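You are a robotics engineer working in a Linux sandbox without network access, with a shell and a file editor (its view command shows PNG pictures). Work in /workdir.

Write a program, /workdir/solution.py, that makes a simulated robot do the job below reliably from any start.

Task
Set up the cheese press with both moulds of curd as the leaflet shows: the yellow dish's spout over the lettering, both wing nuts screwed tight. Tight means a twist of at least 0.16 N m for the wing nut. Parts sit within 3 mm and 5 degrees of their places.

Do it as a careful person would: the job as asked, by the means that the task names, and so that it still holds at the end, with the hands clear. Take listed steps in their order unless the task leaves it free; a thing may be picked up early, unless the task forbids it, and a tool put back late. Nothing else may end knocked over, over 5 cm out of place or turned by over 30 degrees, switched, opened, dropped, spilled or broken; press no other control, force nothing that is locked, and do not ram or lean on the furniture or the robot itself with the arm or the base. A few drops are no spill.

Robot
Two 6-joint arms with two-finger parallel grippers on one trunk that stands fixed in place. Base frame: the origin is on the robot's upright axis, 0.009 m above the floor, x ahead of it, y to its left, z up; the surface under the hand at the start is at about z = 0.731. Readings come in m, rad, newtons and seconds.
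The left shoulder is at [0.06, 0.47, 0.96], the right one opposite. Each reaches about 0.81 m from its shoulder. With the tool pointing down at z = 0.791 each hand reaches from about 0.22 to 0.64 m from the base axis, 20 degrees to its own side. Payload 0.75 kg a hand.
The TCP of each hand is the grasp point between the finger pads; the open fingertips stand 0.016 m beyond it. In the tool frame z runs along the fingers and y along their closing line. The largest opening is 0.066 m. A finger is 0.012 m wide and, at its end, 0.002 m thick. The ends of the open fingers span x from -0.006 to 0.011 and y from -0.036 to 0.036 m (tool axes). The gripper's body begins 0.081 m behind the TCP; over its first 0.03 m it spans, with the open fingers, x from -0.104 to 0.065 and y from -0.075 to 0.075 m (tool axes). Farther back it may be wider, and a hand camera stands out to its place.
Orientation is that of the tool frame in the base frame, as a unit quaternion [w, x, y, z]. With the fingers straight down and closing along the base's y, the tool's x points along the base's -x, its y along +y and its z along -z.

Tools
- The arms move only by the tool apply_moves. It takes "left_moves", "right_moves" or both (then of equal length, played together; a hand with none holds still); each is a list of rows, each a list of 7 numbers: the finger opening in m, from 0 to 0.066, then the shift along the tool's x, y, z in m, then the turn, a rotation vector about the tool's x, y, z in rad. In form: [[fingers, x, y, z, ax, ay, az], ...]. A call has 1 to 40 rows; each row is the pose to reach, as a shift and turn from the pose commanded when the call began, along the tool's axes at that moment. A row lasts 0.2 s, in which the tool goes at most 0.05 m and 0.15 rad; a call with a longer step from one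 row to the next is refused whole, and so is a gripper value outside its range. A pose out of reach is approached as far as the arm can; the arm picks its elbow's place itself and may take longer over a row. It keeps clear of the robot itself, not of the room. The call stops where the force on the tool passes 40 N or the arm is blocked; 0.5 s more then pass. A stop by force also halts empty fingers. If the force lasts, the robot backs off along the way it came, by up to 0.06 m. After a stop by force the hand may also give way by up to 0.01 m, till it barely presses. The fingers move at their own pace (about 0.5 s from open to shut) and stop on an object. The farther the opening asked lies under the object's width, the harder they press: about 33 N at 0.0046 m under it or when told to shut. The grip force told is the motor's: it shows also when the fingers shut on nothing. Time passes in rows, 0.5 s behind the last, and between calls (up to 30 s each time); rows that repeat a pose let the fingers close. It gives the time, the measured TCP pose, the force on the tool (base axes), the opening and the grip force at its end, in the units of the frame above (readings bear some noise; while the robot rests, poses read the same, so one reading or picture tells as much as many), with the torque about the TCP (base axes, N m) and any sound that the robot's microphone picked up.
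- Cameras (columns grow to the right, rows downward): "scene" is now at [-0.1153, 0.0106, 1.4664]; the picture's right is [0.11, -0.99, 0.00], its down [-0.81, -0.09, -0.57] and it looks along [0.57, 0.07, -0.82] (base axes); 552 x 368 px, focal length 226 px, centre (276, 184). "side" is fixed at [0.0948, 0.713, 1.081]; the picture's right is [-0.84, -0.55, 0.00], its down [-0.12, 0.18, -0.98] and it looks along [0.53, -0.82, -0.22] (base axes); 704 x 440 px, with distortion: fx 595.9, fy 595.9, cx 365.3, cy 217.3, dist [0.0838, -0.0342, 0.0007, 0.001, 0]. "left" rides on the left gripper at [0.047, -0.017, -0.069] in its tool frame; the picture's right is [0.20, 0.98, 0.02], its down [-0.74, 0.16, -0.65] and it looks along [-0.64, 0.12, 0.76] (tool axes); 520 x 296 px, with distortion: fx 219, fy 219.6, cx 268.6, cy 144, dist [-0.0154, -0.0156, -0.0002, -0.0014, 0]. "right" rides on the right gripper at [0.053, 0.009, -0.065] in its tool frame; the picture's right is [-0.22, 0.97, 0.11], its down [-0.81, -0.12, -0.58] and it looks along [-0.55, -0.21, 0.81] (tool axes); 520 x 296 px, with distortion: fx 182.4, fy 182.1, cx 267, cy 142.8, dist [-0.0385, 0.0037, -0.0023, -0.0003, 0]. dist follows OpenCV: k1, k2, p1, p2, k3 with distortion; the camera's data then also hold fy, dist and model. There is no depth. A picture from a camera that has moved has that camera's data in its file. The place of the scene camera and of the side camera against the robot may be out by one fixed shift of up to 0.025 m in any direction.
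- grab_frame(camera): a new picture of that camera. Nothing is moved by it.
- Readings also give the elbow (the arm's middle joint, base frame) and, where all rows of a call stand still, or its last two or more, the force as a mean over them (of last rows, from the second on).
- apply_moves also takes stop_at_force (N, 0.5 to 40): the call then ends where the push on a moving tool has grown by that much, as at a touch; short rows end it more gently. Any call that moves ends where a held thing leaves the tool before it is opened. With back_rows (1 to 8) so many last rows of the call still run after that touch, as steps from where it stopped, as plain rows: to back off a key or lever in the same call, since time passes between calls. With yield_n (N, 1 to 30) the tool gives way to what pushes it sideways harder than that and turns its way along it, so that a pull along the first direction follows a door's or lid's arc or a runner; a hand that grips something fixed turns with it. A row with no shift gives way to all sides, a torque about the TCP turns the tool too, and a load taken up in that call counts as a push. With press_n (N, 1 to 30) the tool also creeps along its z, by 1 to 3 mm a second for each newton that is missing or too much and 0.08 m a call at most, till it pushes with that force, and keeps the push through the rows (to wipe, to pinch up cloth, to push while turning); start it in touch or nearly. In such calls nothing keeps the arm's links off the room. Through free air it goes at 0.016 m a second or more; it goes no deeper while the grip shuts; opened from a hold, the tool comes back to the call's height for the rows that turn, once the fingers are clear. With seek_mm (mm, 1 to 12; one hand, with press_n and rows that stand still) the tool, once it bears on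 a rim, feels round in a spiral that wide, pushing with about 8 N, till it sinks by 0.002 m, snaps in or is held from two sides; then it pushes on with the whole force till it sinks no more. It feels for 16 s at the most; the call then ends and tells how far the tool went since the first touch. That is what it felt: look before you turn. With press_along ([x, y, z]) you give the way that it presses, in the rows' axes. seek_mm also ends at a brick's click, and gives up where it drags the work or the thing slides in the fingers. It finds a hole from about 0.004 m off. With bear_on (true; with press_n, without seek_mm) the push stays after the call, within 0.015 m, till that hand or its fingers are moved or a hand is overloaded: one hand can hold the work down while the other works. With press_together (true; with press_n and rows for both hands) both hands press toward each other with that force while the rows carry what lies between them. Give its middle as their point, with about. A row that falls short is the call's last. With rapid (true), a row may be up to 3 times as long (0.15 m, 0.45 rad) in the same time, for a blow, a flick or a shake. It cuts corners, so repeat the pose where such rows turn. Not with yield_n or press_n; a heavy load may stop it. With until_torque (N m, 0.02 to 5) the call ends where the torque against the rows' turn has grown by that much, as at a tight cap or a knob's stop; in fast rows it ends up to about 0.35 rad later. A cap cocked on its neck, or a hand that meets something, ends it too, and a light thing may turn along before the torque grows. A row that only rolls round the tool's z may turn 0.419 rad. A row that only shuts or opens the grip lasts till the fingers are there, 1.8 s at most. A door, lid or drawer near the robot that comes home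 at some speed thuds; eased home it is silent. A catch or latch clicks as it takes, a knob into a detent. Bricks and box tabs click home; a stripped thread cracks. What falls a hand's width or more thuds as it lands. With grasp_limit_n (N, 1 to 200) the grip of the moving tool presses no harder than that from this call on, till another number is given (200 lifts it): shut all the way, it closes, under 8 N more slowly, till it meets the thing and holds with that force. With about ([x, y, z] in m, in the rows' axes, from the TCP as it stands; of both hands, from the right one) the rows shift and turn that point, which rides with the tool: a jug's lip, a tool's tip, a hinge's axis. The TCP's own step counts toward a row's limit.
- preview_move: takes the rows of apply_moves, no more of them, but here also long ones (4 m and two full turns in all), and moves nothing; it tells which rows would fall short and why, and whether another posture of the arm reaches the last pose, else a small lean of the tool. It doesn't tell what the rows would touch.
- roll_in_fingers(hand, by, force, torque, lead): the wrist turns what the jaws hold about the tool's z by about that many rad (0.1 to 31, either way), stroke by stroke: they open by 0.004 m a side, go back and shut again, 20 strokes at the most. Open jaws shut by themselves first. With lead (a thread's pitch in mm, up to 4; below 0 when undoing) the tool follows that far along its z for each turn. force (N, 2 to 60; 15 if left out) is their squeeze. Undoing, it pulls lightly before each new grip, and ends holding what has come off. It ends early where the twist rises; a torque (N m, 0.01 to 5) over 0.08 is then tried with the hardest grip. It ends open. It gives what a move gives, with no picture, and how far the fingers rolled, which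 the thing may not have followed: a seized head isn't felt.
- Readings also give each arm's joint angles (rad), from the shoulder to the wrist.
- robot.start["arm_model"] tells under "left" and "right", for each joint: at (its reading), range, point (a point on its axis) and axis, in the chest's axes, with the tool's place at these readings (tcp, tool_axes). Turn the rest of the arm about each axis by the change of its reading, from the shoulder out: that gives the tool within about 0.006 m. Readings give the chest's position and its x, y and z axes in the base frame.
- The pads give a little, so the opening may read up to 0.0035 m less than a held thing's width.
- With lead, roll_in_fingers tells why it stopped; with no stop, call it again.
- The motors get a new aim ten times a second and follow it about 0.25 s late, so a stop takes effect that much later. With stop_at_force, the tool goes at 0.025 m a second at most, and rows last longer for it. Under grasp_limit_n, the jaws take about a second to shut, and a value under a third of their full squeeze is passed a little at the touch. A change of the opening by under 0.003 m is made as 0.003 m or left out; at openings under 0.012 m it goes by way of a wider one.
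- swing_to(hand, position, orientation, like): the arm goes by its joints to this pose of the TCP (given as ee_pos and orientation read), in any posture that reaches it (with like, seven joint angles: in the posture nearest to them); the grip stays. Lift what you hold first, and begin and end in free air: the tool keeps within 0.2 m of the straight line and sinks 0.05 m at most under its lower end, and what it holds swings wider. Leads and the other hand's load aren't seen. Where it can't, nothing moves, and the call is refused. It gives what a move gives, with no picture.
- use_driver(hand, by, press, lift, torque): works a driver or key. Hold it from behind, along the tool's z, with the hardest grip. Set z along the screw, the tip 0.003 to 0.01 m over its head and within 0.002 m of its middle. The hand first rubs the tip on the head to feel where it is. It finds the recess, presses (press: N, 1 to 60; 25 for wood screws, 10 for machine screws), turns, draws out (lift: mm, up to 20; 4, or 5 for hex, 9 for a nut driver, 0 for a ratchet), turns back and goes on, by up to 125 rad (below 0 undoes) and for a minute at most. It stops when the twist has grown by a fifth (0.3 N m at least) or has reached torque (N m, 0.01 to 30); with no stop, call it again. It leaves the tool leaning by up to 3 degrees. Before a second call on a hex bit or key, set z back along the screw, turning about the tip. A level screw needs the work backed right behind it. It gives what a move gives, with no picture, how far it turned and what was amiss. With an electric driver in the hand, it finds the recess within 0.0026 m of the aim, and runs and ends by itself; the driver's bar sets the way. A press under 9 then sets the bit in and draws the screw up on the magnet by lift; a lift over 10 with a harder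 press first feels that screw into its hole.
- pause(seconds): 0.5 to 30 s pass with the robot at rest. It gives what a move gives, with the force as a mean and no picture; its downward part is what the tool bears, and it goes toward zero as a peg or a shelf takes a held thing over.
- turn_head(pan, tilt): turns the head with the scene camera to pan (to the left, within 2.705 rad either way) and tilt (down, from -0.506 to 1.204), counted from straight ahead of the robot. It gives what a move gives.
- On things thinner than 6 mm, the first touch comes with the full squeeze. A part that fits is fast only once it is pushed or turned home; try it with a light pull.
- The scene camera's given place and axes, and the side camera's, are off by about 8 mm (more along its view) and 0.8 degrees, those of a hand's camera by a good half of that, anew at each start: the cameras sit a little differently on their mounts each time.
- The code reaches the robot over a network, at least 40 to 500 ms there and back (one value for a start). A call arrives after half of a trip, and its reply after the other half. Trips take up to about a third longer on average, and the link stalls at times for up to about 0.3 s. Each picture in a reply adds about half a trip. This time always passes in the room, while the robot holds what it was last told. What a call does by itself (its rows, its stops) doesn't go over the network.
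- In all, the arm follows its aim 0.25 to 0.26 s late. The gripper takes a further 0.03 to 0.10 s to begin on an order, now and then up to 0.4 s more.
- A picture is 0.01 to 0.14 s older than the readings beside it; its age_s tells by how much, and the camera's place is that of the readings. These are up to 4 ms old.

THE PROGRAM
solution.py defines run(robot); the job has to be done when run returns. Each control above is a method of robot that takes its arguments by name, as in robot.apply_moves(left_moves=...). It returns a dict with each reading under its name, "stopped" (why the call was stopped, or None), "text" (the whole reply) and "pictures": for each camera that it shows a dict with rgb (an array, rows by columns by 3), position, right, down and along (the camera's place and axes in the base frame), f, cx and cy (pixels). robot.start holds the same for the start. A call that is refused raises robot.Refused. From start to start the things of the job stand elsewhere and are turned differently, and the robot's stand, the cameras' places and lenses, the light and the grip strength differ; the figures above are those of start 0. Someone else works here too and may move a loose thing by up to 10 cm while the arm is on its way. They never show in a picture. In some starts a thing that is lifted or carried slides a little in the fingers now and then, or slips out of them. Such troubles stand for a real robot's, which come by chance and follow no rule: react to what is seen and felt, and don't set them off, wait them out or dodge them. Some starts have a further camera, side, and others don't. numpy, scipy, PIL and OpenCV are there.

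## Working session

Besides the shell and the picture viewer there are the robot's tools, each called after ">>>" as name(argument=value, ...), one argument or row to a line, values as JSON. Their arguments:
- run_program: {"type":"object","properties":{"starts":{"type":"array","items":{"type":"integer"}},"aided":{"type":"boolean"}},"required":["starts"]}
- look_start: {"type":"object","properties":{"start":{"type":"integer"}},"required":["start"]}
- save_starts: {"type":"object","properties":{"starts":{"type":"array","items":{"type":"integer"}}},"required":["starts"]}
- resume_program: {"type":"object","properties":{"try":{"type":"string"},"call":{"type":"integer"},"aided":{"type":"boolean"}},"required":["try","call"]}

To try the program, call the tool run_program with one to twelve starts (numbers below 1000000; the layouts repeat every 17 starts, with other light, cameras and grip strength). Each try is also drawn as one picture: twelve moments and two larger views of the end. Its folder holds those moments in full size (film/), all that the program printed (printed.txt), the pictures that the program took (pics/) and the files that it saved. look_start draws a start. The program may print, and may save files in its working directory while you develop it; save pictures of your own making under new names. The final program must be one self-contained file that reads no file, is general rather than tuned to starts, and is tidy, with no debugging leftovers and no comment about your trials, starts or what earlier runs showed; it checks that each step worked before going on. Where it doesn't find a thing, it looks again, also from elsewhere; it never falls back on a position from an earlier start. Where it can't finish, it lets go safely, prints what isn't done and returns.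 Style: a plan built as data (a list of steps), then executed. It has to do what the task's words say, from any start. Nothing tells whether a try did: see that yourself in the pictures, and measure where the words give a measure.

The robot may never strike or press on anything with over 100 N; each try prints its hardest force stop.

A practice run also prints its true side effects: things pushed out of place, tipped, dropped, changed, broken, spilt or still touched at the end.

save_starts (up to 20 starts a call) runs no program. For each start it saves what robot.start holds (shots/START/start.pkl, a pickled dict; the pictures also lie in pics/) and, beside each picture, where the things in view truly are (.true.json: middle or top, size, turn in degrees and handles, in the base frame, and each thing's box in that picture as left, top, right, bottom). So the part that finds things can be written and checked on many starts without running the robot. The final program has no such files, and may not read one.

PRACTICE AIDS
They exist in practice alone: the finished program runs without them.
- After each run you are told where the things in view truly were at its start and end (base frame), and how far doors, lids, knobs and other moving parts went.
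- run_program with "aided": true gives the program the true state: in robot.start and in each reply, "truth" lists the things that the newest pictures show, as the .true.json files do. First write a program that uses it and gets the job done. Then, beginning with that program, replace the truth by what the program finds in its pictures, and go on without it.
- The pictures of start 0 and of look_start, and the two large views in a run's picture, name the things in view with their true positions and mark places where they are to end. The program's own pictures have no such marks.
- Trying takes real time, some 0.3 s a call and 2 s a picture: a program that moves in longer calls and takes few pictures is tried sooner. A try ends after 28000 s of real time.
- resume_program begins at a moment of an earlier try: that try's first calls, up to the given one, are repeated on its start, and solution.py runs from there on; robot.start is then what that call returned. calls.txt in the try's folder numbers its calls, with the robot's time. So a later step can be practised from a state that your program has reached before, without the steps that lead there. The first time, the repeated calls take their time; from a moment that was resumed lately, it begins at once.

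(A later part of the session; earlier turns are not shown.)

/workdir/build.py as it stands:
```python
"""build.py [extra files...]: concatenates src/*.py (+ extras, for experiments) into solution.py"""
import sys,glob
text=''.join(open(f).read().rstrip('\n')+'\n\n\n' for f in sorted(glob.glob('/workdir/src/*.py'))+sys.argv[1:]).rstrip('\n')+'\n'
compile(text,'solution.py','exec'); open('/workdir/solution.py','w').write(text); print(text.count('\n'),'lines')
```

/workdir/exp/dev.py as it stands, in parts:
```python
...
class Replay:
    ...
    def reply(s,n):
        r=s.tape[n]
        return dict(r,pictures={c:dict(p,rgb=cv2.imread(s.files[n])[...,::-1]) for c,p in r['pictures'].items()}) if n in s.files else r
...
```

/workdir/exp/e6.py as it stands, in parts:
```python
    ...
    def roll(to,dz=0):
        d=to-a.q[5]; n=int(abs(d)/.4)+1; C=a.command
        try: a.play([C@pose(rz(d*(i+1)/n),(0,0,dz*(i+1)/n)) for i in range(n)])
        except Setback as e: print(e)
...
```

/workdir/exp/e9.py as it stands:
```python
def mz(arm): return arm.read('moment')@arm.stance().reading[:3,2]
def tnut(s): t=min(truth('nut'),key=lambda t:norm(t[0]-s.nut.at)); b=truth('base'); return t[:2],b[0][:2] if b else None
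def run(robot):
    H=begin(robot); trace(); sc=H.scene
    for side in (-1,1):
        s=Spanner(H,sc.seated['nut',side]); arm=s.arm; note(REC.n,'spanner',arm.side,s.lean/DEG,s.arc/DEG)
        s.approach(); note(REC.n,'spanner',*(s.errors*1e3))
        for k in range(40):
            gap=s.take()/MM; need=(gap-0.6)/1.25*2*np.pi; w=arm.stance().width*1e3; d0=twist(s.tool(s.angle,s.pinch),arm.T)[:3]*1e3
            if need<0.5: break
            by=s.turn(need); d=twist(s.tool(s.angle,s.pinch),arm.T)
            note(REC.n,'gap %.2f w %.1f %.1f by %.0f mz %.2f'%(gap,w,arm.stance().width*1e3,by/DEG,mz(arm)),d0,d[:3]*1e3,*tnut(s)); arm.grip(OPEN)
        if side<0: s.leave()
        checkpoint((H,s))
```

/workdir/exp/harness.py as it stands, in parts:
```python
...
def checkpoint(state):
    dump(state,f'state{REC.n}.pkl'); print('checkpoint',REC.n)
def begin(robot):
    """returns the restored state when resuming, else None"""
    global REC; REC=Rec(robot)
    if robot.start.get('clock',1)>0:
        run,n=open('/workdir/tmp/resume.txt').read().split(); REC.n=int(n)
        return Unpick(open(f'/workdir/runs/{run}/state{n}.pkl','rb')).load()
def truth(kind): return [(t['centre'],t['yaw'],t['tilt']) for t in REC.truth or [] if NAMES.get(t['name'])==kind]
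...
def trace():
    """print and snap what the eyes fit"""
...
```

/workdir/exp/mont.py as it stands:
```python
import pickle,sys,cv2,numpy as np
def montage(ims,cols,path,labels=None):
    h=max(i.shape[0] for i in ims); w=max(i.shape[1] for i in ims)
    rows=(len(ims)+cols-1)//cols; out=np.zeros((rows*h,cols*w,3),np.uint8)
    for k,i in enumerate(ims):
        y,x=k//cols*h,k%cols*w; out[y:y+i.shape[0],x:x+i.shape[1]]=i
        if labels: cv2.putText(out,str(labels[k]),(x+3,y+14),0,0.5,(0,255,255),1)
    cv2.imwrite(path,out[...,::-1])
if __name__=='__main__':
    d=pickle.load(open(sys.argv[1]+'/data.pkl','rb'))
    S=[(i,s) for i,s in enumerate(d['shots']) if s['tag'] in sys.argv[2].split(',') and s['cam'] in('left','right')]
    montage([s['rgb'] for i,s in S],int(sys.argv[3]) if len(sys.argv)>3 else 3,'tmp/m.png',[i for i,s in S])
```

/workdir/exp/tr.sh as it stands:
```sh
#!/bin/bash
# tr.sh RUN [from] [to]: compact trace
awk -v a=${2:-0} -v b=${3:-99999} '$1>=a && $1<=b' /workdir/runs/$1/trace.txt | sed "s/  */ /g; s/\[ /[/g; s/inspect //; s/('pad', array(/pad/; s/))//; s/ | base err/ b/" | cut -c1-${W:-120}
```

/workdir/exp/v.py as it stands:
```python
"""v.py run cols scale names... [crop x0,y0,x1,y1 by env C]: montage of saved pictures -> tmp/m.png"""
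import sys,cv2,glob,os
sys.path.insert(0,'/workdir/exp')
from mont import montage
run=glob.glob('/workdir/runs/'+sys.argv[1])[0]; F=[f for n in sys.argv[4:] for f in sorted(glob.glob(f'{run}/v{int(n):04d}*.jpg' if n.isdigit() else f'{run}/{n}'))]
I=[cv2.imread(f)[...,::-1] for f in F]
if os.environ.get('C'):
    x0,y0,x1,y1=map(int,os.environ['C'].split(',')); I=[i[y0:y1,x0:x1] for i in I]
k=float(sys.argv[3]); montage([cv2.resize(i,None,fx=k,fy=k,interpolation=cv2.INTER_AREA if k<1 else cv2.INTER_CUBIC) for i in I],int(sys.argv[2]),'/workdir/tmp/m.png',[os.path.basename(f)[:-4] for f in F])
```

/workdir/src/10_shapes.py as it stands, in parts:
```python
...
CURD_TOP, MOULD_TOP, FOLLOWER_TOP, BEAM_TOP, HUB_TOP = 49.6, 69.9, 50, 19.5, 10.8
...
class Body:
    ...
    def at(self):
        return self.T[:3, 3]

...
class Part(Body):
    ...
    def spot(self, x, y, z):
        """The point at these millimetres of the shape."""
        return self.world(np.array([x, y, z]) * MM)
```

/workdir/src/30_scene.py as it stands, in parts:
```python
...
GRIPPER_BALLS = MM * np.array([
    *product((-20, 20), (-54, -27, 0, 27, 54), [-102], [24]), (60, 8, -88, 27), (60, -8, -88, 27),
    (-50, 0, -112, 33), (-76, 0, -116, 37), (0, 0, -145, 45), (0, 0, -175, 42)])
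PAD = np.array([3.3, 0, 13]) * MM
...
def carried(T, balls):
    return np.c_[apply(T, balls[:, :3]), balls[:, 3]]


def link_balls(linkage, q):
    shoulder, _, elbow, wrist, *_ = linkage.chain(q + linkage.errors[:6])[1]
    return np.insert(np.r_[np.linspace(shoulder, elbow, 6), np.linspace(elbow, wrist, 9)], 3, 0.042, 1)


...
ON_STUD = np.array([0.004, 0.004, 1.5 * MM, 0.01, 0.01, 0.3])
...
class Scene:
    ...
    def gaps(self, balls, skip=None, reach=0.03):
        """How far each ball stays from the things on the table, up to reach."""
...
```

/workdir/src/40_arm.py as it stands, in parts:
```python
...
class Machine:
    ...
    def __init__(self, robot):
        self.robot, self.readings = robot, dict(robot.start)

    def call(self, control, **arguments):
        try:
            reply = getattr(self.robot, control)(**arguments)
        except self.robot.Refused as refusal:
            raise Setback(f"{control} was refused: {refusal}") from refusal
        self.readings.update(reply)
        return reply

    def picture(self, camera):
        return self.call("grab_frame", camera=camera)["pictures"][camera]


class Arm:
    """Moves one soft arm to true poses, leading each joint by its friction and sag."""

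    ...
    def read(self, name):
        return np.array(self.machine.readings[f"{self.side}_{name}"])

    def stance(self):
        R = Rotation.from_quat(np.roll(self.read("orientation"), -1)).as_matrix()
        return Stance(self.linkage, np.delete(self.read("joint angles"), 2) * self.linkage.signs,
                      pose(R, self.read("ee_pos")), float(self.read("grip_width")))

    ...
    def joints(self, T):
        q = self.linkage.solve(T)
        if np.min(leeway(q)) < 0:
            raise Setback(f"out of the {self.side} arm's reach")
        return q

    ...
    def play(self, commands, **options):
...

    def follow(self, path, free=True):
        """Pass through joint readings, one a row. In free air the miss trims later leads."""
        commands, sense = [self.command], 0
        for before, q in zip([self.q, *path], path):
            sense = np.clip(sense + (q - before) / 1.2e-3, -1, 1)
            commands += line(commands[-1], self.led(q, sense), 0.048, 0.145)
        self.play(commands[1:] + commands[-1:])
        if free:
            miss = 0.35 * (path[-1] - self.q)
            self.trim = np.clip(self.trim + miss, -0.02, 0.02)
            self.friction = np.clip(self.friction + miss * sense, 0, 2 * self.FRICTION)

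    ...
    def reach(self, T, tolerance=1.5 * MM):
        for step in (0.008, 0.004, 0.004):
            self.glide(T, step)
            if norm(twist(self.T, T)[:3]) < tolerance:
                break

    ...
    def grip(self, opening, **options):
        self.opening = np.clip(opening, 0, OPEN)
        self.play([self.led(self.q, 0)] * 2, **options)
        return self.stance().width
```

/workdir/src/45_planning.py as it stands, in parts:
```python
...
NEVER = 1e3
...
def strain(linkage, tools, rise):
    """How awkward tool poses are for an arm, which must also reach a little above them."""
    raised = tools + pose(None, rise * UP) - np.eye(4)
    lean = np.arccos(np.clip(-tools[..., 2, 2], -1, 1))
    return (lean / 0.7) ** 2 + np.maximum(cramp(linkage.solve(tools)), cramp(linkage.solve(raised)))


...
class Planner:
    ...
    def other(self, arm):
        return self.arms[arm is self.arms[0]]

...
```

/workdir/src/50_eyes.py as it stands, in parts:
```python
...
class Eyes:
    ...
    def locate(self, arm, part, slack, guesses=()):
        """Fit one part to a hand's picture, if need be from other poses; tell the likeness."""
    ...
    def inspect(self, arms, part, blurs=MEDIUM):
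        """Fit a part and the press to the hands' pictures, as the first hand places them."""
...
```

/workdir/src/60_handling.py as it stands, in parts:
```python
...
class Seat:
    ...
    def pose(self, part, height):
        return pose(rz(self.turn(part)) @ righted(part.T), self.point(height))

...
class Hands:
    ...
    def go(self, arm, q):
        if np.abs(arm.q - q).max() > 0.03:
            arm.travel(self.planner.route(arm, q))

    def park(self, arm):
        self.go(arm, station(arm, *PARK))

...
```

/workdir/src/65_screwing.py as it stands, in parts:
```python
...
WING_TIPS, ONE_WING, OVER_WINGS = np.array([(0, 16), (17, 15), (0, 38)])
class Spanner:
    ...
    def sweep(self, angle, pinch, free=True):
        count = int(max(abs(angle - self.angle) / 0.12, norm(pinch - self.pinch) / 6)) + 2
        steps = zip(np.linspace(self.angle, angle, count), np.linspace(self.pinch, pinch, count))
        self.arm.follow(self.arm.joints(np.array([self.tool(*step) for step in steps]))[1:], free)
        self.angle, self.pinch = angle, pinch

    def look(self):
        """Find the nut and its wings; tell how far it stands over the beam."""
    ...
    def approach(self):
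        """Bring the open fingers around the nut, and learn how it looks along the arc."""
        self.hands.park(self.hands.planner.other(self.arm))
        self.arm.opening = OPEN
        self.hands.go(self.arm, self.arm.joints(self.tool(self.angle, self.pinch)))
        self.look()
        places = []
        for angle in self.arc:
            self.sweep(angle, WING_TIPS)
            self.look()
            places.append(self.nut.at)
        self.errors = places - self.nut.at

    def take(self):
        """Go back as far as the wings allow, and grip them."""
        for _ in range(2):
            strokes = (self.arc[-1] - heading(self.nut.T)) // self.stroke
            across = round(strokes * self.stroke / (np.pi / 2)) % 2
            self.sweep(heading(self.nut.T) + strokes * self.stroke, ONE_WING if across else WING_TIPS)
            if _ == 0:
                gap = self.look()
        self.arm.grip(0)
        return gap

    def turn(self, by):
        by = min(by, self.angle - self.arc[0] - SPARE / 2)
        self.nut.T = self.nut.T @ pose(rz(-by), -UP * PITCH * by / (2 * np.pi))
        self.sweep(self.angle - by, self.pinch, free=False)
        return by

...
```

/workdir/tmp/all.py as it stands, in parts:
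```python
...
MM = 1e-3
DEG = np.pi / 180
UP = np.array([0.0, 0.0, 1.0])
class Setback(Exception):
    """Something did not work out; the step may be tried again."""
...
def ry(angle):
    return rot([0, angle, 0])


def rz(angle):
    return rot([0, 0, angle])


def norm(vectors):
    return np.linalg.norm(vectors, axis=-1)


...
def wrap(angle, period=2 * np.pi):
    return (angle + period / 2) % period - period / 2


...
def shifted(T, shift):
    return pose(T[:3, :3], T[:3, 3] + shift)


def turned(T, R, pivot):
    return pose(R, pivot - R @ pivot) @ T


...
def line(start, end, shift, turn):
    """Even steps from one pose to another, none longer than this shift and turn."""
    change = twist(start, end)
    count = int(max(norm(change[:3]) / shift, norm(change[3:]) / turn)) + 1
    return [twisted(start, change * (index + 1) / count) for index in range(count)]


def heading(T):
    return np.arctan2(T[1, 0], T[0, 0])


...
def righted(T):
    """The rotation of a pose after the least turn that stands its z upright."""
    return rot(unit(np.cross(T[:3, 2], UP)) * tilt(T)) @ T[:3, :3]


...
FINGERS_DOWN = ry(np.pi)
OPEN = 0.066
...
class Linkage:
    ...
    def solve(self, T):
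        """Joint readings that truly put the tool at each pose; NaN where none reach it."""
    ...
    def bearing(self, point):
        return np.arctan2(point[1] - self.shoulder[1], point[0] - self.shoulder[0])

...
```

```bash
cd /workdir && W=170 exp/tr.sh 021_start0; tail -4 runs/021_start0/log.txt | cut -c1-250; python exp/v.py 021_start0 2 0.6 368 374 380 386
```

```text
355 spanner right -40.0 [350. 385. 420. 455.]
358 locate nut 0.76 err [-6.6 -7.4 1.5] tilt 0.1/0 w 65.9 
360 locate nut 0.79 err [-6.2 -7.3 0.7] tilt 0.1/0 w 65.9 
362 locate nut 0.75 err [-6.4 -8.7 0.8] tilt 0.2/0 w 65.9 
364 locate nut 0.59 err [-6.3 -9.9 0.5] tilt 0.3/0 w 65.9 
366 locate nut 0.75 err [-4.2 -8.4 0.8] tilt 0.2/0 w 65.9 
366 spanner [-2. 1. -0.1] [-2.1 -0.4 -0.1] [-2.1 -1.5 -0.3] [0. 0. 0.]
368 locate nut 0.63 err [-6.4 -9.9 1. ] tilt 0.4/0 w 65.9 
371 gap 10.26 w 3.0 3.0 by 61 mz 0.04 [0.2 -1.9 0. ] [-2.3 -0.3 -0.1] ([0.56, -0.051, 0.918], -1.0) ([0.559, -0.155, 0.827], -91.0)
374 locate nut 0.86 err [-4.7 -8.3 0. ] tilt 0.2/0 w 65.9 
377 gap 9.07 w 0.0 0.0 by 92 mz 0.01 [-0.3 -1. -0.2] [2.1 -2.2 0.1] ([0.56, -0.051, 0.918], -19.0) ([0.559, -0.155, 0.827], -91.0)
380 locate nut 0.59 err [-5.1 -9.7 1.5] tilt 0.2/0 w 65.9 
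383 gap 9.56 w 0.0 0.0 by 92 mz 0.05 [-1.5 2.2 1.2] [0.6 -0.3 0.1] ([0.56, -0.051, 0.917], -95.0) ([0.559, -0.155, 0.827], -91.0)
386 locate nut 0.64 err [-5.3 -10. 1.3] tilt 0.0/0 w 65.9 
385 apply_moves right {'right_moves': 15} 709.9 None [0.5563, -0.072, 0.9304] [-14.1, -8.1, -1.8] [0.06, -0.17, -0.14] 0.0659 0.0 []
387 apply_moves right {'right_moves': 4} 712.1 None [0.5584, -0.0512, 0.9334] [-17.3, -10.0, -1.7] [0.06, -0.17, -0.07] 0.0659 0.1 []
388 apply_moves right {'right_moves': 2} 713.2 None [0.5587, -0.0509, 0.9335] [14.7, 7.8, 2.7] [-0.14, -0.02, -0.01] 0.0014 33.3 []
389 apply_moves right {'right_moves': 15} 716.4 stopped in row 11 (right hand): the held thing left the tool; the commanded pose is now the measured one [0.5472, -0.0423, 0.9437] [2.7, 4.2, 1.5] [-0.21, 0.1, -0.07] 0.0 25.8 ['stopped in row 11 (right
```

View /workdir/tmp/m.png

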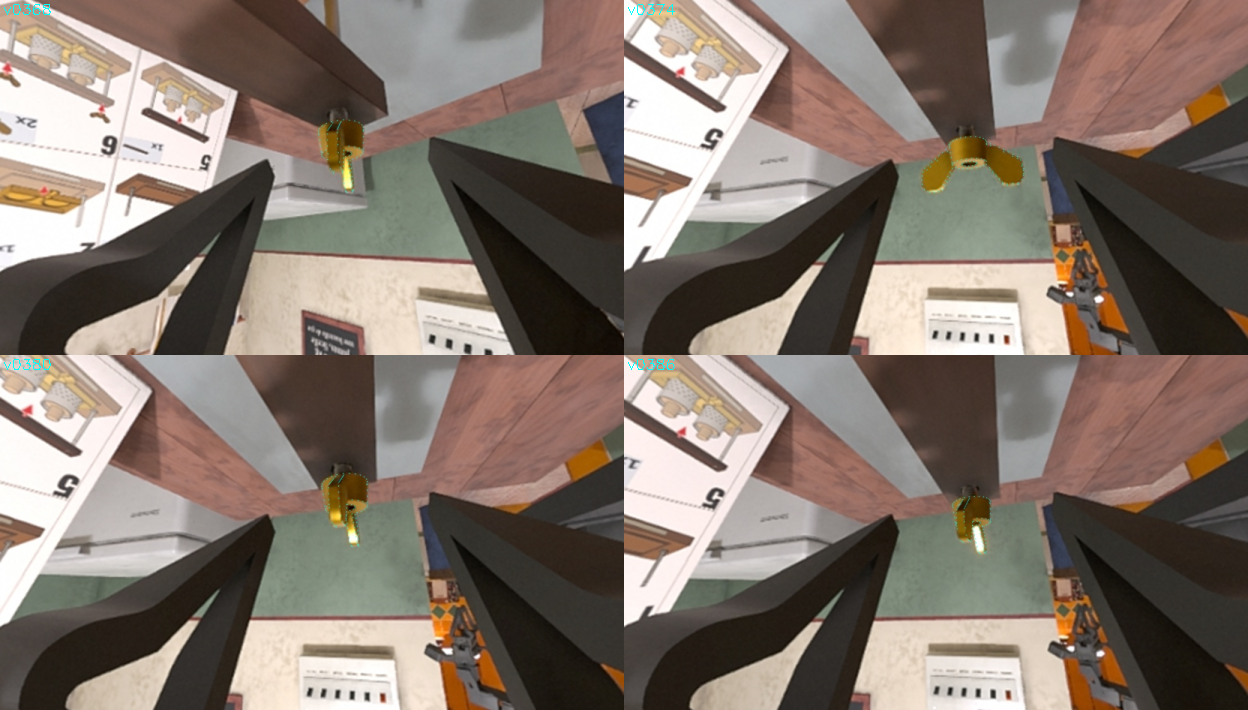

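```bash
cd /workdir && python - <<'EOF'
p='src/65_screwing.py'; s=open(p).read()
old=s[s.index("    def take("):s.index("    def turn(")]
new='''    def start(self):
        """The angle and pinch from which the wings allow the longest stroke."""
        back = (self.arc[-1] - heading(self.nut.T)) // self.stroke * self.stroke
        ...

    def take(self):
        """Go back as far as the wings allow, and grip them."""
        across = heading(self.nut.T) + np.pi / 2
        self.sweep(self.arc[-1] - (self.arc[-1] - across) % self.stroke, OVER_WINGS)
        gap = self.look()
        across = heading(self.nut.T) + np.pi / 2
        angle = self.arc[-1] - (self.arc[-1] - across) % self.stroke
        self.sweep(angle, WING_TIPS if abs(wrap(angle - across, np.pi)) < 0.1 else ONE_WING)
        self.arm.grip(0)
        return gap

'''
new=new[new.index("    def take"):]
s=s.replace(old,new).replace("self.sweep(angle, WING_TIPS)\n","self.sweep(angle, OVER_WINGS)\n").replace("""self.pinch)))
        self.look()
""","""self.pinch)))
""")
open(p,'w').write(s)
EOF
python build.py exp/harness.py exp/e9.py
```

```text
1832 lines
```

>>> resume_program(
  try="018_start0",
  call=355,
  aided=true,
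)

```text
start 0: the program crashed; ended at 1156 s after 255 calls; force stops 0; side effects: none; picture: runs/022_start0/film.png
truly, at the start (base frame, m): whey dish middle [0.437, 0.109, 0.752], turned -144.0 degrees; filled curd mould middle [0.558, -0.497, 0.776], turned -4.0 degrees; wooden follower middle [0.721, 0.275, 0.767], turned 86.0 degrees; filled curd mould middle [0.621, 0.184, 0.776], turned 15.0 degrees; wooden follower middle [0.47, -0.366, 0.767], turned -145.0 degrees; press beam middle [0.696, -0.257, 0.752], turned 104.0 degrees; wing nut middle [0.58, -0.372, 0.754], turned 117.0 degrees; wing nut middle [0.632, -0.436, 0.754], turned -148.0 degrees; cheese press base middle [0.559, -0.155, 0.827], turned -90.0 degrees; press parts board middle [0.598, -0.156, 0.741], turned -90.0 degrees
truly, at the end (base frame, m): whey dish middle [0.485, -0.125, 0.788], turned -103.0 degrees; filled curd mould middle [0.489, -0.167, 0.815], turned 5.0 degrees; wooden follower middle [0.508, -0.088, 0.854], turned 18.0 degrees; filled curd mould middle [0.508, -0.088, 0.815], turned -100.0 degrees; wooden follower middle [0.49, -0.166, 0.854], turned 82.0 degrees; press beam middle [0.499, -0.128, 0.887], turned 77.0 degrees; wing nut middle [0.522, -0.027, 0.909], turned 7.0 degrees; wing nut middle [0.474, -0.23, 0.918], turned -133.0 degrees; cheese press base middle [0.498, -0.129, 0.827], turned -103.0 degrees; press parts board middle [0.598, -0.155, 0.741], turned -90.0 degrees; leaflet middle [0.87, -0.21, 0.864], turned -88.0 degrees
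checkpoint 607
Traceback (most recent call last):
  File "solution.py", line 1825, in run
    s.approach(); note(REC.n,'spanner',*(s.errors*1e3))
    ~~~~~~~~~~^^
  File "solution.py", line 1726, in approach
    self.look()
    ~~~~~~~~~^^
  File "solution.py", line 1714, in look
    raise Setback("lost sight of the nut")
<run_path>.Setback: lost sight of the nut
```

```bash
cd /workdir && W=170 exp/tr.sh 022_start0 | grep -E "gap|spanner" | sed 's/0\.9/9/; s/, 0.827//; s/[][(),]//g'
```

```text
355 spanner right -40.0 350. 385. 420. 455.
365 spanner -2.8 1.4 -9 -3.1 -0.1 -0.4 -3. -1.5 -0.2 0. 0. 0.
370 gap 197 w 3.0 3.0 by 61 mz 0.03 -0.7 -0.9 1.1 -2.3 -0.2 1.9 0.56 -0.051 0.918 -1.0 0.559 -0.155 -90.0
376 gap 10.11 w 49.1 49.1 by 91 mz -0.01 -0.2 -0.4 -0.2 -0.8 -0.1 0.3 0.559 -0.051 917 -92.0 0.559 -0.155 -90.0
382 gap 10.15 w 3.0 3.0 by 90 mz 0.06 -0. 1.3 -0.8 -1. 0.7 -0.1 0.557 -0.051 917 179.0 0.558 -0.155 -90.0
388 gap 9.59 w 49.1 49.1 by 91 mz 0.16 0.2 -1.2 -4.9 -2.1 0.2 -4.3 0.556 -0.05 917 88.0 0.557 -0.155 -89.0
394 gap 9.80 w 3.0 3.0 by 90 mz -0.02 -1.5 0.7 2.4 -0.5 1.1 3.  0.555 -0.05 916 -2.0 0.557 -0.155 -89.0
400 gap 8.91 w 48.9 48.9 by 89 mz -0.03 -0. 1.3 4.  -0.1 -0.3 4.5 0.554 -0.05 916 -92.0 0.556 -0.154 -89.0
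406 gap 9.33 w 3.0 3.0 by 90 mz 0.02 0.2 0.2 -3.5 -2.9 0.7 -2.7 0.551 -0.05 916 179.0 0.555 -0.154 -88.0
412 gap 8.13 w 48.9 49.1 by 91 mz -0.05 -0.1 -1.9 0.8 -1.2 -0.3 1.4 0.551 -0.05 915 89.0 0.555 -0.154 -88.0
418 gap 8.46 w 3.0 3.0 by 90 mz 0.02 0. -0.4 0.7 -2.4 0.5 1.2 0.55 -0.05 915 0.0 0.554 -0.154 -88.0
424 gap 7.49 w 49.1 49.1 by 91 mz -0.08 0.2 -0.1 9 -0.4 -0.2 1.3 0.549 -0.05 0.915 -91.0 0.554 -0.154 -87.0
430 gap 8.00 w 3.0 3.0 by 90 mz 0.00 -0.3 1.2 2.5 -1.4 1.4 2.8 0.547 -0.05 915 178.0 0.553 -0.154 -87.0
436 gap 7.12 w 48.9 48.9 by 90 mz 0.25 -0.1 -2.5 -6.9 -3. -0.2 -6.4 0.546 -0.049 914 88.0 0.552 -0.154 -87.0
442 gap 7.85 w 3.0 3.0 by 89 mz 0.06 1. -1.5 -0.6 -3.2 9 0.2 0.544 -0.049 0.914 -2.0 0.551 -0.154 -86.0
448 gap 6.54 w 49.1 49.1 by 91 mz 0.11 -0.1 -9 -2.4 -1.4 0.3 -1.7 0.544 -0.049 0.914 -93.0 0.551 -0.153 -86.0
454 gap 6.75 w 3.0 3.0 by 89 mz 0.03 -0.3 1.5 0.3 -1.7 1.2 0.8 0.541 -0.049 913 178.0 0.55 -0.153 -85.0
460 gap 5.66 w 49.1 49.1 by 91 mz 0.03 0. -0.6 0.5 -0.2 0.4 1.  0.541 -0.049 913 88.0 0.55 -0.153 -85.0
466 gap 5.94 w 3.0 3.0 by 89 mz 0.04 -1.3 1.2 3.  -0.1 0.8 3.6 0.54 -0.049 913 -2.0 0.549 -0.153 -85.0
472 gap 4.90 w 49.1 49.1 by 89 mz 0.22 -0.2 9 -5.3 -4.1 0.1 -4.6 0.534 -0.049 0.912 -93.0 0.546 -0.153 -84.0
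478 gap 5.24 w 3.0 3.0 by 89 mz 0.08 -2. -9 -4.1 -4.6 0.4 -3.1 0.531 -0.049 0.912 178.0 0.544 -0.153 -83.0
484 gap 4.56 w 49.1 49.1 by 90 mz 0.14 -0.6 -9 0.2 -0.9 0.1 0.9 0.53 -0.049 0.912 88.0 0.544 -0.153 -82.0
490 gap 4.67 w 3.0 3.0 by 90 mz 0.04 0.1 0.7 1.7 -0.8 9 2.2 0.529 -0.049 0.912 -1.0 0.543 -0.153 -82.0
496 gap 4.03 w 49.1 49.1 by 90 mz 0.04 0.5 0.1 1.1 -0. -0.1 2.  0.528 -0.049 911 -92.0 0.543 -0.152 -82.0
502 gap 4.34 w 3.0 3.0 by 89 mz 0.03 0.6 0.3 0.4 -1.5 1.4 1.2 0.526 -0.049 911 178.0 0.542 -0.152 -81.0
508 gap 2.75 w 49.1 49.1 by 90 mz 0.14 -0.7 0.3 -0.2 -0.5 0.3 0.4 0.526 -0.049 911 88.0 0.542 -0.152 -81.0
514 gap 3.58 w 3.0 3.0 by 90 mz -0.04 -0.6 1.3 2.1 -0.6 1.2 2.6 0.524 -0.049 91 -1.0 0.541 -0.152 -81.0
520 gap 2.82 w 49.1 49.1 by 91 mz 0.04 0.6 0.5 -0.7 -0.4 -0.2 0.1 0.523 -0.049 91 -92.0 0.54 -0.152 -81.0
526 gap 2.78 w 3.0 3.0 by 90 mz 0.05 0.3 0.7 -0.8 -2.5 0.5 -0.1 0.52 -0.049 91 178.0 0.538 -0.152 -80.0
532 gap 2.19 w 49.1 49.1 by 90 mz 0.17 -2.4 0.8 -3.8 -2.2 0.2 -2.7 0.516 -0.049 91 88.0 0.536 -0.152 -78.0
538 gap 2.21 w 3.0 7.0 by 89 mz -0.45 -0. -0.5 2.9 1.4 -1.8 3.8 0.515 -0.044 909 25.0 0.524 -0.148 -85.0
544 gap 1.69 w 3.0 5.7 by 26 mz -0.28 -0.6 0.1 1.6 9 -0. 1.5 0.516 -0.038 0.909 19.0 0.514 -0.142 -91.0
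550 gap 1.25 w 3.0 5.7 by 20 mz -0.39 1.2 -0.3 1.  1.5 -2.3 1.4 0.517 -0.035 909 15.0 0.508 -0.139 -95.0
556 gap 1.48 w 3.0 5.1 by 17 mz -0.33 -1.1 -0.3 -1.  -0.4 -3.2 -0.7 0.518 -0.033 909 14.0 0.506 -0.137 -96.0
562 gap 1.38 w 3.0 4.3 by 16 mz -0.31 -1.6 -0.3 0.7 0.7 -0.7 9 0.519 -0.03 0.909 10.0 0.502 -0.133 -100.0
568 gap 1.68 w 3.0 4.6 by 13 mz -0.30 -0.1 0.2 -2.2 -0.4 -3.9 -2.4 0.519 -0.03 909 10.0 0.502 -0.133 -100.0
574 gap 1.49 w 3.0 4.1 by 12 mz -0.39 -0.7 -0.5 1.3 9 -1.7 1.3 0.521 -0.028 0.909 8.0 0.5 -0.131 -102.0
580 gap 1.29 w 3.0 4.3 by 10 mz -0.36 1.4 0.2 -0.7 1.5 -3. -0.6 0.521 -0.028 909 8.0 0.5 -0.13 -102.0
586 gap 1.24 w 3.0 4.1 by 10 mz -0.43 0.3 -0.7 1.2 9 -2.3 1.1 0.522 -0.028 0.909 7.0 0.499 -0.129 -103.0
592 gap 0.73 w 3.0 4.3 by 9 mz -0.32 1.5 -0.2 -0.5 1.6 -2.9 -0.7 0.522 -0.027 909 7.0 0.498 -0.129 -103.0
598 gap 1.15 w 3.0 4.3 by 9 mz -0.30 1.2 -0.3 0.  1.5 -3.1 -0.  0.522 -0.027 909 7.0 0.498 -0.129 -103.0
604 gap 1.28 w 3.0 4.1 by 9 mz -0.26 0.4 -0.3 -9 0.2 -3. -0.9 0.522 -0.027 0.909 7.0 0.498 -0.129 -103.0
607 spanner right 0.0 235. 300. 365. 430.
```

```bash
cd /workdir && grep -v '\[\]$' runs/022_start0/log.txt | cut -c1-300 | head -5; python - <<'EOF'
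p='src/40_arm.py'; s=open(p).read()
s=s.replace('''        self.robot, self.readings = robot, dict(robot.start)
''','''        self.robot, self.readings = robot, dict(robot.start)
        self.pictures = {}    # those taken since the last move
''').replace('''        self.readings.update(reply)
        return reply

    def picture(self, camera):
        return self.call("grab_frame", camera=camera)["pictures"][camera]
''','''        self.readings.update(reply)
        self.pictures = {**self.pictures, **reply["pictures"]} if control == "grab_frame" else {}
        return reply

    def picture(self, camera):
        if camera not in self.pictures:
            self.call("grab_frame", camera=camera)
        return self.pictures[camera]
''').replace("def follow(self, path, free=True):","def follow(self, path, free=True, **options):").replace("self.play(commands[1:] + commands[-1:])","self.play(commands[1:] + commands[-1:], **options)").replace("miss = 0.35 *","miss = 0.25 *")
open(p,'w').write(s)
EOF
cat > src/65_screwing.py <<'EOF'
# ------------------------------------------------------------------- screwing

PITCH = 1.25 * MM
SPARE = 15 * DEG    # by how much the arc that the tool needs exceeds one stroke
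# Places of the pads at a nut: millimetres out from the stud and up from the nut's foot.
WING_TIPS, ONE_WING, OVER_WINGS = np.array([(0, 16), (17, 15), (0, 36)])


def at_nut(nut, lean, angle, pinch):
    R = rz(angle) @ ry(lean) @ FINGERS_DOWN
    return pose(R, nut.at + rz(angle) @ (np.copysign(pinch[0], lean), 0, pinch[1]) * MM - R @ PAD)


class Spanner:
    """One arm that turns one nut about its stud, stroke by stroke, with a fixed lean.

    An upright tool makes half turns, holding the wings' tips. One that has to lean to
    reach the stud makes quarter turns, and pinches one wing on every other stroke.
    """

    def __init__(self, hands, nut):
        self.hands, self.eyes, self.scene, self.nut = hands, hands.eyes, hands.scene, nut
        cost, self.arm, self.lean, self.stroke, low = min(self.options(), key=lambda way: way[0])
        if cost >= NEVER:
            raise Setback("no arm can turn the nut")
        self.end, self.high = low + SPARE / 2, low + self.stroke + SPARE
        self.angle = self.home = None

    def options(self):
        angles = np.arange(0, 360, 5) * DEG
        for arm, lean in product(self.hands.arms, np.arange(-55, 56, 5) * DEG):
            beyond = rz(arm.linkage.bearing(self.nut.at))[:, 0] * 8 * MM - 8 * MM * UP
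            tools = np.array([shifted(at_nut(self.nut, lean, angle, WING_TIPS), beyond)
                              for angle in angles])
            costs = strain(arm.linkage, tools, 0.03)
            for index in np.flatnonzero(costs < NEVER):
                balls = np.r_[carried(tools[index], GRIPPER_BALLS),
                              link_balls(arm.linkage, arm.linkage.solve(tools[index]))]
                costs[index] += NEVER * (self.scene.gaps(balls).min() < 0.008)
            for stroke, toil in ((np.pi, 0), (np.pi / 2, 4)):
                count = round((stroke + SPARE) / angles[1]) + 1
                worst = np.max([np.roll(costs, -index) for index in range(count)], 0)
                yield worst.min() + toil, arm, lean, stroke, angles[worst.argmin()]

    def tool(self, angle, pinch):
        return at_nut(self.nut, self.lean, angle, pinch)

    def next_grip(self):
        """The angle and pinch from which the wings allow the longest stroke."""
        across = heading(self.nut.T) + np.pi / 2
        angle = self.high - (self.high - across) % self.stroke
        return angle, WING_TIPS if abs(wrap(angle - across, np.pi)) < 0.1 else ONE_WING

    def hover(self):
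        """Rise and turn back to where the next stroke begins."""
        angle, _ = self.next_grip()
        tools = line(self.arm.T, self.tool(self.angle, OVER_WINGS), 0.01, 0.1)
        tools += [self.tool(between, OVER_WINGS) for between in
                  np.linspace(self.angle, angle, int(abs(angle - self.angle) / 0.13) + 2)[1:]]
        self.arm.follow(self.arm.joints(np.array(tools)))
        self.angle = angle

    def look(self):
        """Find the nut; tell how far it stands over the beam, and how it is turned on it."""
        nut, beam = self.nut, self.scene.seated["beam", 0]
        nut.T = pose(righted(nut.T), nut.at)
        guesses = [nut.T @ pose(rz(angle * DEG)) for angle in range(30, 180, 30)]
        if self.eyes.locate(self.arm, nut, ON_STUD, guesses) < 0.4:
            raise Setback("lost sight of the nut")
        self.eyes.inspect([self.arm], nut)
        return nut.at[2] - beam.spot(0, 0, BEAM_TOP)[2], heading(nut.T) - heading(beam.T)

    def approach(self):
        self.hands.park(self.hands.planner.other(self.arm))
        self.arm.opening, (self.angle, _) = OPEN, self.next_grip()
        self.hands.go(self.arm, self.arm.joints(self.tool(self.angle, OVER_WINGS)))
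        self.look()
        self.home = self.nut.at

    def take(self):
        angle, pinch = self.next_grip()
        if abs(angle - self.angle) > SPARE:
            self.hover()
        self.angle = angle
        self.arm.reach(self.tool(angle, pinch), 3.5 * MM)
        self.arm.grip(0)

    def turn(self, step):
        """Turn the gripped nut, easing the press back to its place; tell if the nut resisted."""
        arm, nut, start, by = self.arm, self.nut, self.arm.T, self.angle - self.end
        drift = np.clip((self.home - nut.at) / 2, -2 * MM, 2 * MM)
        drift[2] = -PITCH * by / (2 * np.pi)
        tools = [shifted(turned(start, rz(-share * by), nut.at), share * drift)
                 for share in np.linspace(0, 1, min(int(by / step) + 2, 39))[1:]]
        try:
            arm.follow(arm.joints(np.array(tools)), free=False, until_torque=0.2)
            resisted = False
        except Setback as e:
            resisted = str(e)
        by = -wrap(heading(arm.T) - heading(start) + np.pi / 2) + np.pi / 2
        self.angle -= by
        nut.T = nut.T @ pose(rz(-by))
        return resisted
EOF
cat > exp/e9.py <<'EOF'
def mz(arm): return arm.read('moment')@arm.stance().reading[:3,2]
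def tnut(s):
    t=min(truth('nut'),key=lambda t:norm(t[0]-s.nut.at)); b=truth('base'); return '| %d %d %d rel %d base %d'%(*np.array(t[0])*1e3+.5,(t[1]-b[0][1])%180,b[0][1])
def run(robot):
    H=begin(robot); trace(); sc=H.scene; H.eyes.machine.pictures={}
    for side in (-1,1):
        s=Spanner(H,sc.seated['nut',side]); arm=s.arm; note(REC.n,'spanner',arm.side,s.lean/DEG,s.end/DEG,s.high/DEG)
        s.approach(); hard=0; saved=0
        for k in range(45):
            s.take(); w=arm.stance().width*1e3; a=s.angle; m0=mz(arm)
            r=s.turn(0.1); m1=mz(arm); w1=arm.stance().width*1e3; a-=s.angle
            arm.grip(OPEN); s.hover(); gap,rel=s.look()
            note(REC.n,'gap %.1f rel %.0f w %.1f %.1f by %.0f mz %.2f %.2f'%(gap*1e3,rel/DEG%180,w,w1,a/DEG,m0,m1),tnut(s),r[26:90] if r else '')
            hard=hard+1 if r else 0
            if gap<2*MM and not saved: saved=1; checkpoint((H,s))
            if hard>=3: break
        checkpoint((H,s))
EOF
python build.py exp/harness.py exp/e9.py
```

```text
1846 lines
```

>>> resume_program(
  try="018_start0",
  call=355,
  aided=true,
)

```text
start 0: the program ran to its end; ended at 1394 s after 309 calls; force stops 0; side effects: none; picture: runs/023_start0/film.png
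truly, at the start (base frame, m): whey dish middle [0.437, 0.109, 0.752], turned -144.0 degrees; filled curd mould middle [0.558, -0.497, 0.776], turned -4.0 degrees; wooden follower middle [0.721, 0.275, 0.767], turned 86.0 degrees; filled curd mould middle [0.621, 0.184, 0.776], turned 15.0 degrees; wooden follower middle [0.47, -0.366, 0.767], turned -145.0 degrees; press beam middle [0.696, -0.257, 0.752], turned 104.0 degrees; wing nut middle [0.58, -0.372, 0.754], turned 117.0 degrees; wing nut middle [0.632, -0.436, 0.754], turned -148.0 degrees; cheese press base middle [0.559, -0.155, 0.827], turned -90.0 degrees; press parts board middle [0.598, -0.156, 0.741], turned -90.0 degrees
truly, at the end (base frame, m): whey dish middle [0.535, -0.149, 0.788], turned -91.0 degrees; filled curd mould middle [0.549, -0.19, 0.815], turned 17.0 degrees; wooden follower middle [0.551, -0.108, 0.854], turned 30.0 degrees; filled curd mould middle [0.55, -0.109, 0.815], turned -88.0 degrees; wooden follower middle [0.549, -0.189, 0.854], turned 93.0 degrees; press beam middle [0.55, -0.15, 0.887], turned 89.0 degrees; wing nut middle [0.551, -0.046, 0.909], turned 19.0 degrees; wing nut middle [0.547, -0.255, 0.909], turned -144.0 degrees; cheese press base middle [0.549, -0.15, 0.827], turned -91.0 degrees; press parts board middle [0.598, -0.155, 0.741], turned -90.0 degrees; leaflet middle [0.87, -0.21, 0.864], turned -88.0 degrees
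checkpoint 547
checkpoint 555
checkpoint 664
```

```bash
cd /workdir && W=170 exp/tr.sh 023_start0 | grep -E "gap|spanner" | awk 'NR==1 || NR%3==0 || (NR>27 && NR<36) || NR>47';  grep -v '\[\]$' runs/023_start0/log.txt | cut -c1-420 | sed -n '1p;$p'
```

```text
355 spanner right -45.0 357.5 455.0
370 gap 10.7 rel 178 w 49.1 49.1 by 90 mz -0.04 0.06 | 558 -50 917 rel 178 base -90 
388 gap 9.4 rel 87 w 3.0 3.0 by 89 mz 0.02 0.06 | 557 -50 916 rel 88 base -90 
408 gap 9.5 rel 177 w 48.9 48.9 by 89 mz 0.03 0.02 | 556 -49 915 rel 177 base -89 
426 gap 7.3 rel 88 w 3.0 3.0 by 89 mz 0.14 0.07 | 556 -49 915 rel 87 base -89 
447 gap 8.0 rel 180 w 49.1 49.1 by 91 mz 0.06 0.07 | 552 -48 914 rel 175 base -88 
465 gap 5.6 rel 87 w 3.0 3.0 by 90 mz 0.11 0.04 | 552 -47 913 rel 86 base -88 
484 gap 4.8 rel 177 w 49.1 49.1 by 89 mz -0.00 0.08 | 553 -47 912 rel 176 base -88 
502 gap 3.7 rel 85 w 3.0 3.0 by 91 mz 0.03 -0.03 | 552 -46 911 rel 85 base -88 
521 gap 3.0 rel 176 w 49.1 49.1 by 91 mz -0.06 0.03 | 554 -46 910 rel 177 base -89 
527 gap 2.5 rel 88 w 3.0 3.0 by 89 mz 0.06 0.03 | 553 -46 910 rel 88 base -88 
533 gap 2.6 rel 176 w 49.1 49.1 by 91 mz 0.03 -0.02 | 553 -46 909 rel 176 base -88 
539 gap 2.7 rel 110 w 3.0 3.8 by 72 mz 0.07 -0.20 | 553 -44 909 rel 110 base -90 stopped in row 15 (right hand): the torque grew by the amount a
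547 gap 1.5 rel 108 w 3.0 0.0 by 16 mz -0.07 0.02 | 552 -43 909 rel 110 base -90 stopped in row 3 (right hand): the held thing left the tool; th
555 gap 2.8 rel 110 w 3.0 3.5 by 2 mz -0.10 -0.15 | 551 -43 909 rel 110 base -90 stopped in row 3 (right hand): the torque grew by the amount as
555 spanner right 0.0 242.49999999999997 429.99999999999994
563 gap 12.6 rel 65 w 49.1 49.1 by 87 mz -0.00 -0.06 | 550 -252 917 rel 63 base -90 
569 gap 11.8 rel 65 w 49.1 49.1 by 181 mz -0.02 -0.06 | 550 -252 917 rel 63 base -90 
575 gap 11.1 rel 64 w 49.1 49.1 by 180 mz -0.04 -0.05 | 549 -252 916 rel 64 base -91 
595 gap 8.8 rel 64 w 49.1 49.1 by 180 mz 0.01 -0.07 | 548 -252 914 rel 64 base -91 
614 gap 5.8 rel 67 w 49.1 48.9 by 180 mz -0.01 -0.07 | 548 -252 913 rel 67 base -91 
632 gap 4.6 rel 64 w 49.1 49.1 by 179 mz 0.02 -0.05 | 547 -253 911 rel 65 base -91 
650 gap 3.6 rel 135 w 49.1 49.1 by 110 mz -0.00 0.19 | 547 -253 909 rel 135 base -91 stopped in row 21 (right hand): the torque grew by the amount a
657 gap 3.6 rel 130 w 49.1 49.1 by 6 mz 0.06 0.34 | 547 -254 909 rel 131 base -91 stopped in row 3 (right hand): the torque grew by the amount as
664 gap 2.9 rel 127 w 48.9 48.9 by 12 mz 0.09 0.33 | 547 -254 909 rel 127 base -91 stopped in row 4 (right hand): the torque grew by the amount as
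536 apply_moves right {'right_moves': 17, 'until_torque': 0.2} 1067.0 stopped in row 15 (right hand): the torque grew by the amount asked; the commanded pose is now the measured one [0.5164, -0.0355, 0.9305] [3.3, 6.9, 3.0] [-0.16, 0.03, 0.13] 0.0038 33.1 ['stopped in row 15 (right hand): the torque grew by the amount asked; the commanded pose is now the measured one']
661 apply_moves right {'right_moves': 13, 'until_torque': 0.2} 1391.3 stopped in row 4 (right hand): the torque grew by the amount asked; the commanded pose is now the measured one [0.5483, -0.2514, 0.9321] [-5.0, -2.1, -0.6] [-0.02, -0.13, -0.33] 0.0489 32.1 ['stopped in row 4 (right hand): the torque grew by the amount asked; the commanded pose is now the measured one']
```

View /workdir/runs/023_start0/film.png

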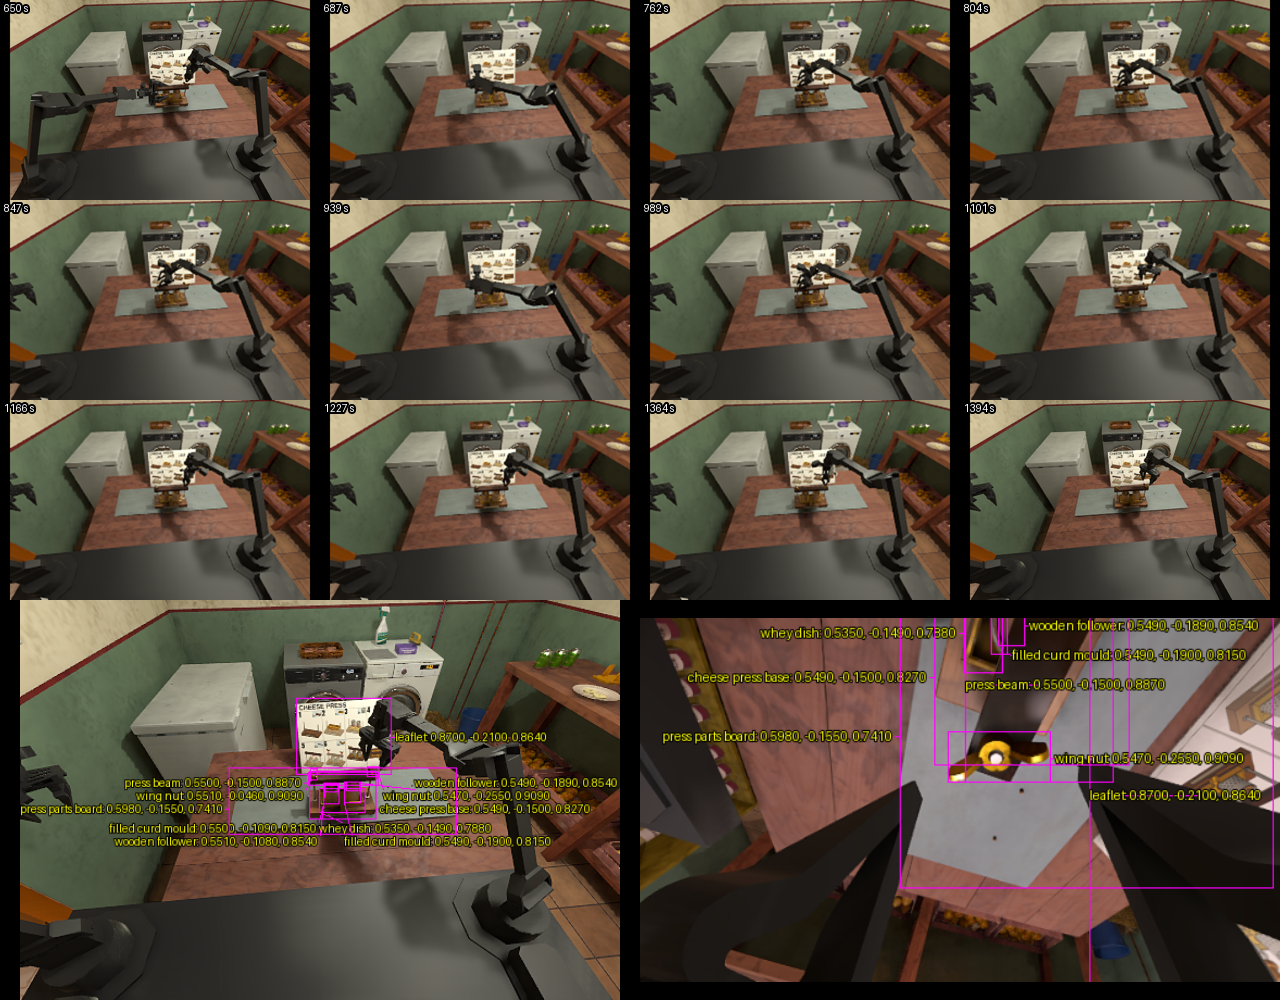

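```bash
cd /workdir && cat > exp/e10.py <<'EOF'
def mz(arm): return arm.read('moment')@arm.stance().reading[:3,2]
def tnut(s):
    t=min(truth('nut'),key=lambda t:norm(t[0]-s.nut.at)); b=truth('base'); return 'rel %d b %d'%((t[1]-b[0][1])%180,b[0][1])
def run(robot):
    H,s=begin(robot); trace(); sc=H.scene; arm=s.arm
    s.take(); start=arm.T; out=[]
    for a in [2,4,6,8,11,15,20,26,32,26,20,17,14,11,8,6,4,2,0,-2,-4,-6,-8,-10,-13]:
        arm.follow(arm.joints(np.array(line(arm.T,turned(start,rz(a*DEG),s.nut.at),1,0.03))),free=False)
        H.eyes.machine.picture(arm.side)
        out.append('%d: %.2f %s |'%(a,mz(arm),tnut(s)))
    print(*out); arm.grip(OPEN); s.hover(); s.look(); print(tnut(s))
EOF
python build.py exp/harness.py exp/e10.py; echo "023_start0 664" > tmp/resume.txt; tail -2 runs/023_start0/calls.txt | cut -c1-100
```

```text
1840 lines
663 1393.8 s apply_moves
664 1394.0 s grab_frame
```

>>> resume_program(
  try="023_start0",
  call=664,
  aided=true,
)

```text
start 0: the program ran to its end; ended at 1445 s after 55 calls; force stops 0; side effects: the hand isn't clear of press nut; picture: runs/024_start0/film.png
truly, at the start (base frame, m): whey dish middle [0.437, 0.109, 0.752], turned -144.0 degrees; filled curd mould middle [0.558, -0.497, 0.776], turned -4.0 degrees; wooden follower middle [0.721, 0.275, 0.767], turned 86.0 degrees; filled curd mould middle [0.621, 0.184, 0.776], turned 15.0 degrees; wooden follower middle [0.47, -0.366, 0.767], turned -145.0 degrees; press beam middle [0.696, -0.257, 0.752], turned 104.0 degrees; wing nut middle [0.58, -0.372, 0.754], turned 117.0 degrees; wing nut middle [0.632, -0.436, 0.754], turned -148.0 degrees; cheese press base middle [0.559, -0.155, 0.827], turned -90.0 degrees;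 press parts board middle [0.598, -0.156, 0.741], turned -90.0 degrees
truly, at the end (base frame, m): whey dish middle [0.535, -0.149, 0.788], turned -91.0 degrees; filled curd mould middle [0.548, -0.19, 0.815], turned 17.0 degrees; wooden follower middle [0.551, -0.108, 0.854], turned 30.0 degrees; filled curd mould middle [0.55, -0.109, 0.815], turned -89.0 degrees; wooden follower middle [0.549, -0.189, 0.854], turned 93.0 degrees; press beam middle [0.549, -0.149, 0.887], turned 89.0 degrees; wing nut middle [0.551, -0.046, 0.909], turned 18.0 degrees; wing nut middle [0.546, -0.255, 0.909], turned -147.0 degrees; cheese press base middle [0.548, -0.15, 0.827], turned -91.0 degrees; press parts board middle [0.598, -0.155, 0.741], turned -90.0 degrees; leaflet middle [0.87, -0.21, 0.864], turned -88.0 degrees
2: 0.14 rel 127 b -91 | 4: 0.35 rel 127 b -91 | 6: 0.31 rel 129 b -91 | 8: 0.32 rel 131 b -91 | 11: 0.27 rel 134 b -91 | 15: 0.26 rel 138 b -91 | 20: 0.12 rel 144 b -91 | 26: 0.10 rel 150 b -91 | 32: 0.01 rel 157 b -91 | 26: -0.07 rel 151 b -91 | 20: -0.14 rel 145 b -91 | 17: -0.17 rel 143 b -91 | 14: -0.24 rel 140 b -91 | 11: -0.30 rel 137 b -91 | 8: -0.31 rel 135 b -91 | 6: -0.33 rel 133 b -91 | 4: -0.37 rel 131 b -91 | 2: -0.37 rel 129 b -91 | 0: -0.39 rel 127 b -91 | -2: -0.33 rel 125 b -91 | -4: -0.57 rel 124 b -91 | -6: -0.07 rel 124 b -91 | -8: -0.01 rel 124 b -91 | -10: -0.12 rel 124 b -91 | -13: -0.29 rel 124 b -91 |
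rel 124 b -91
```

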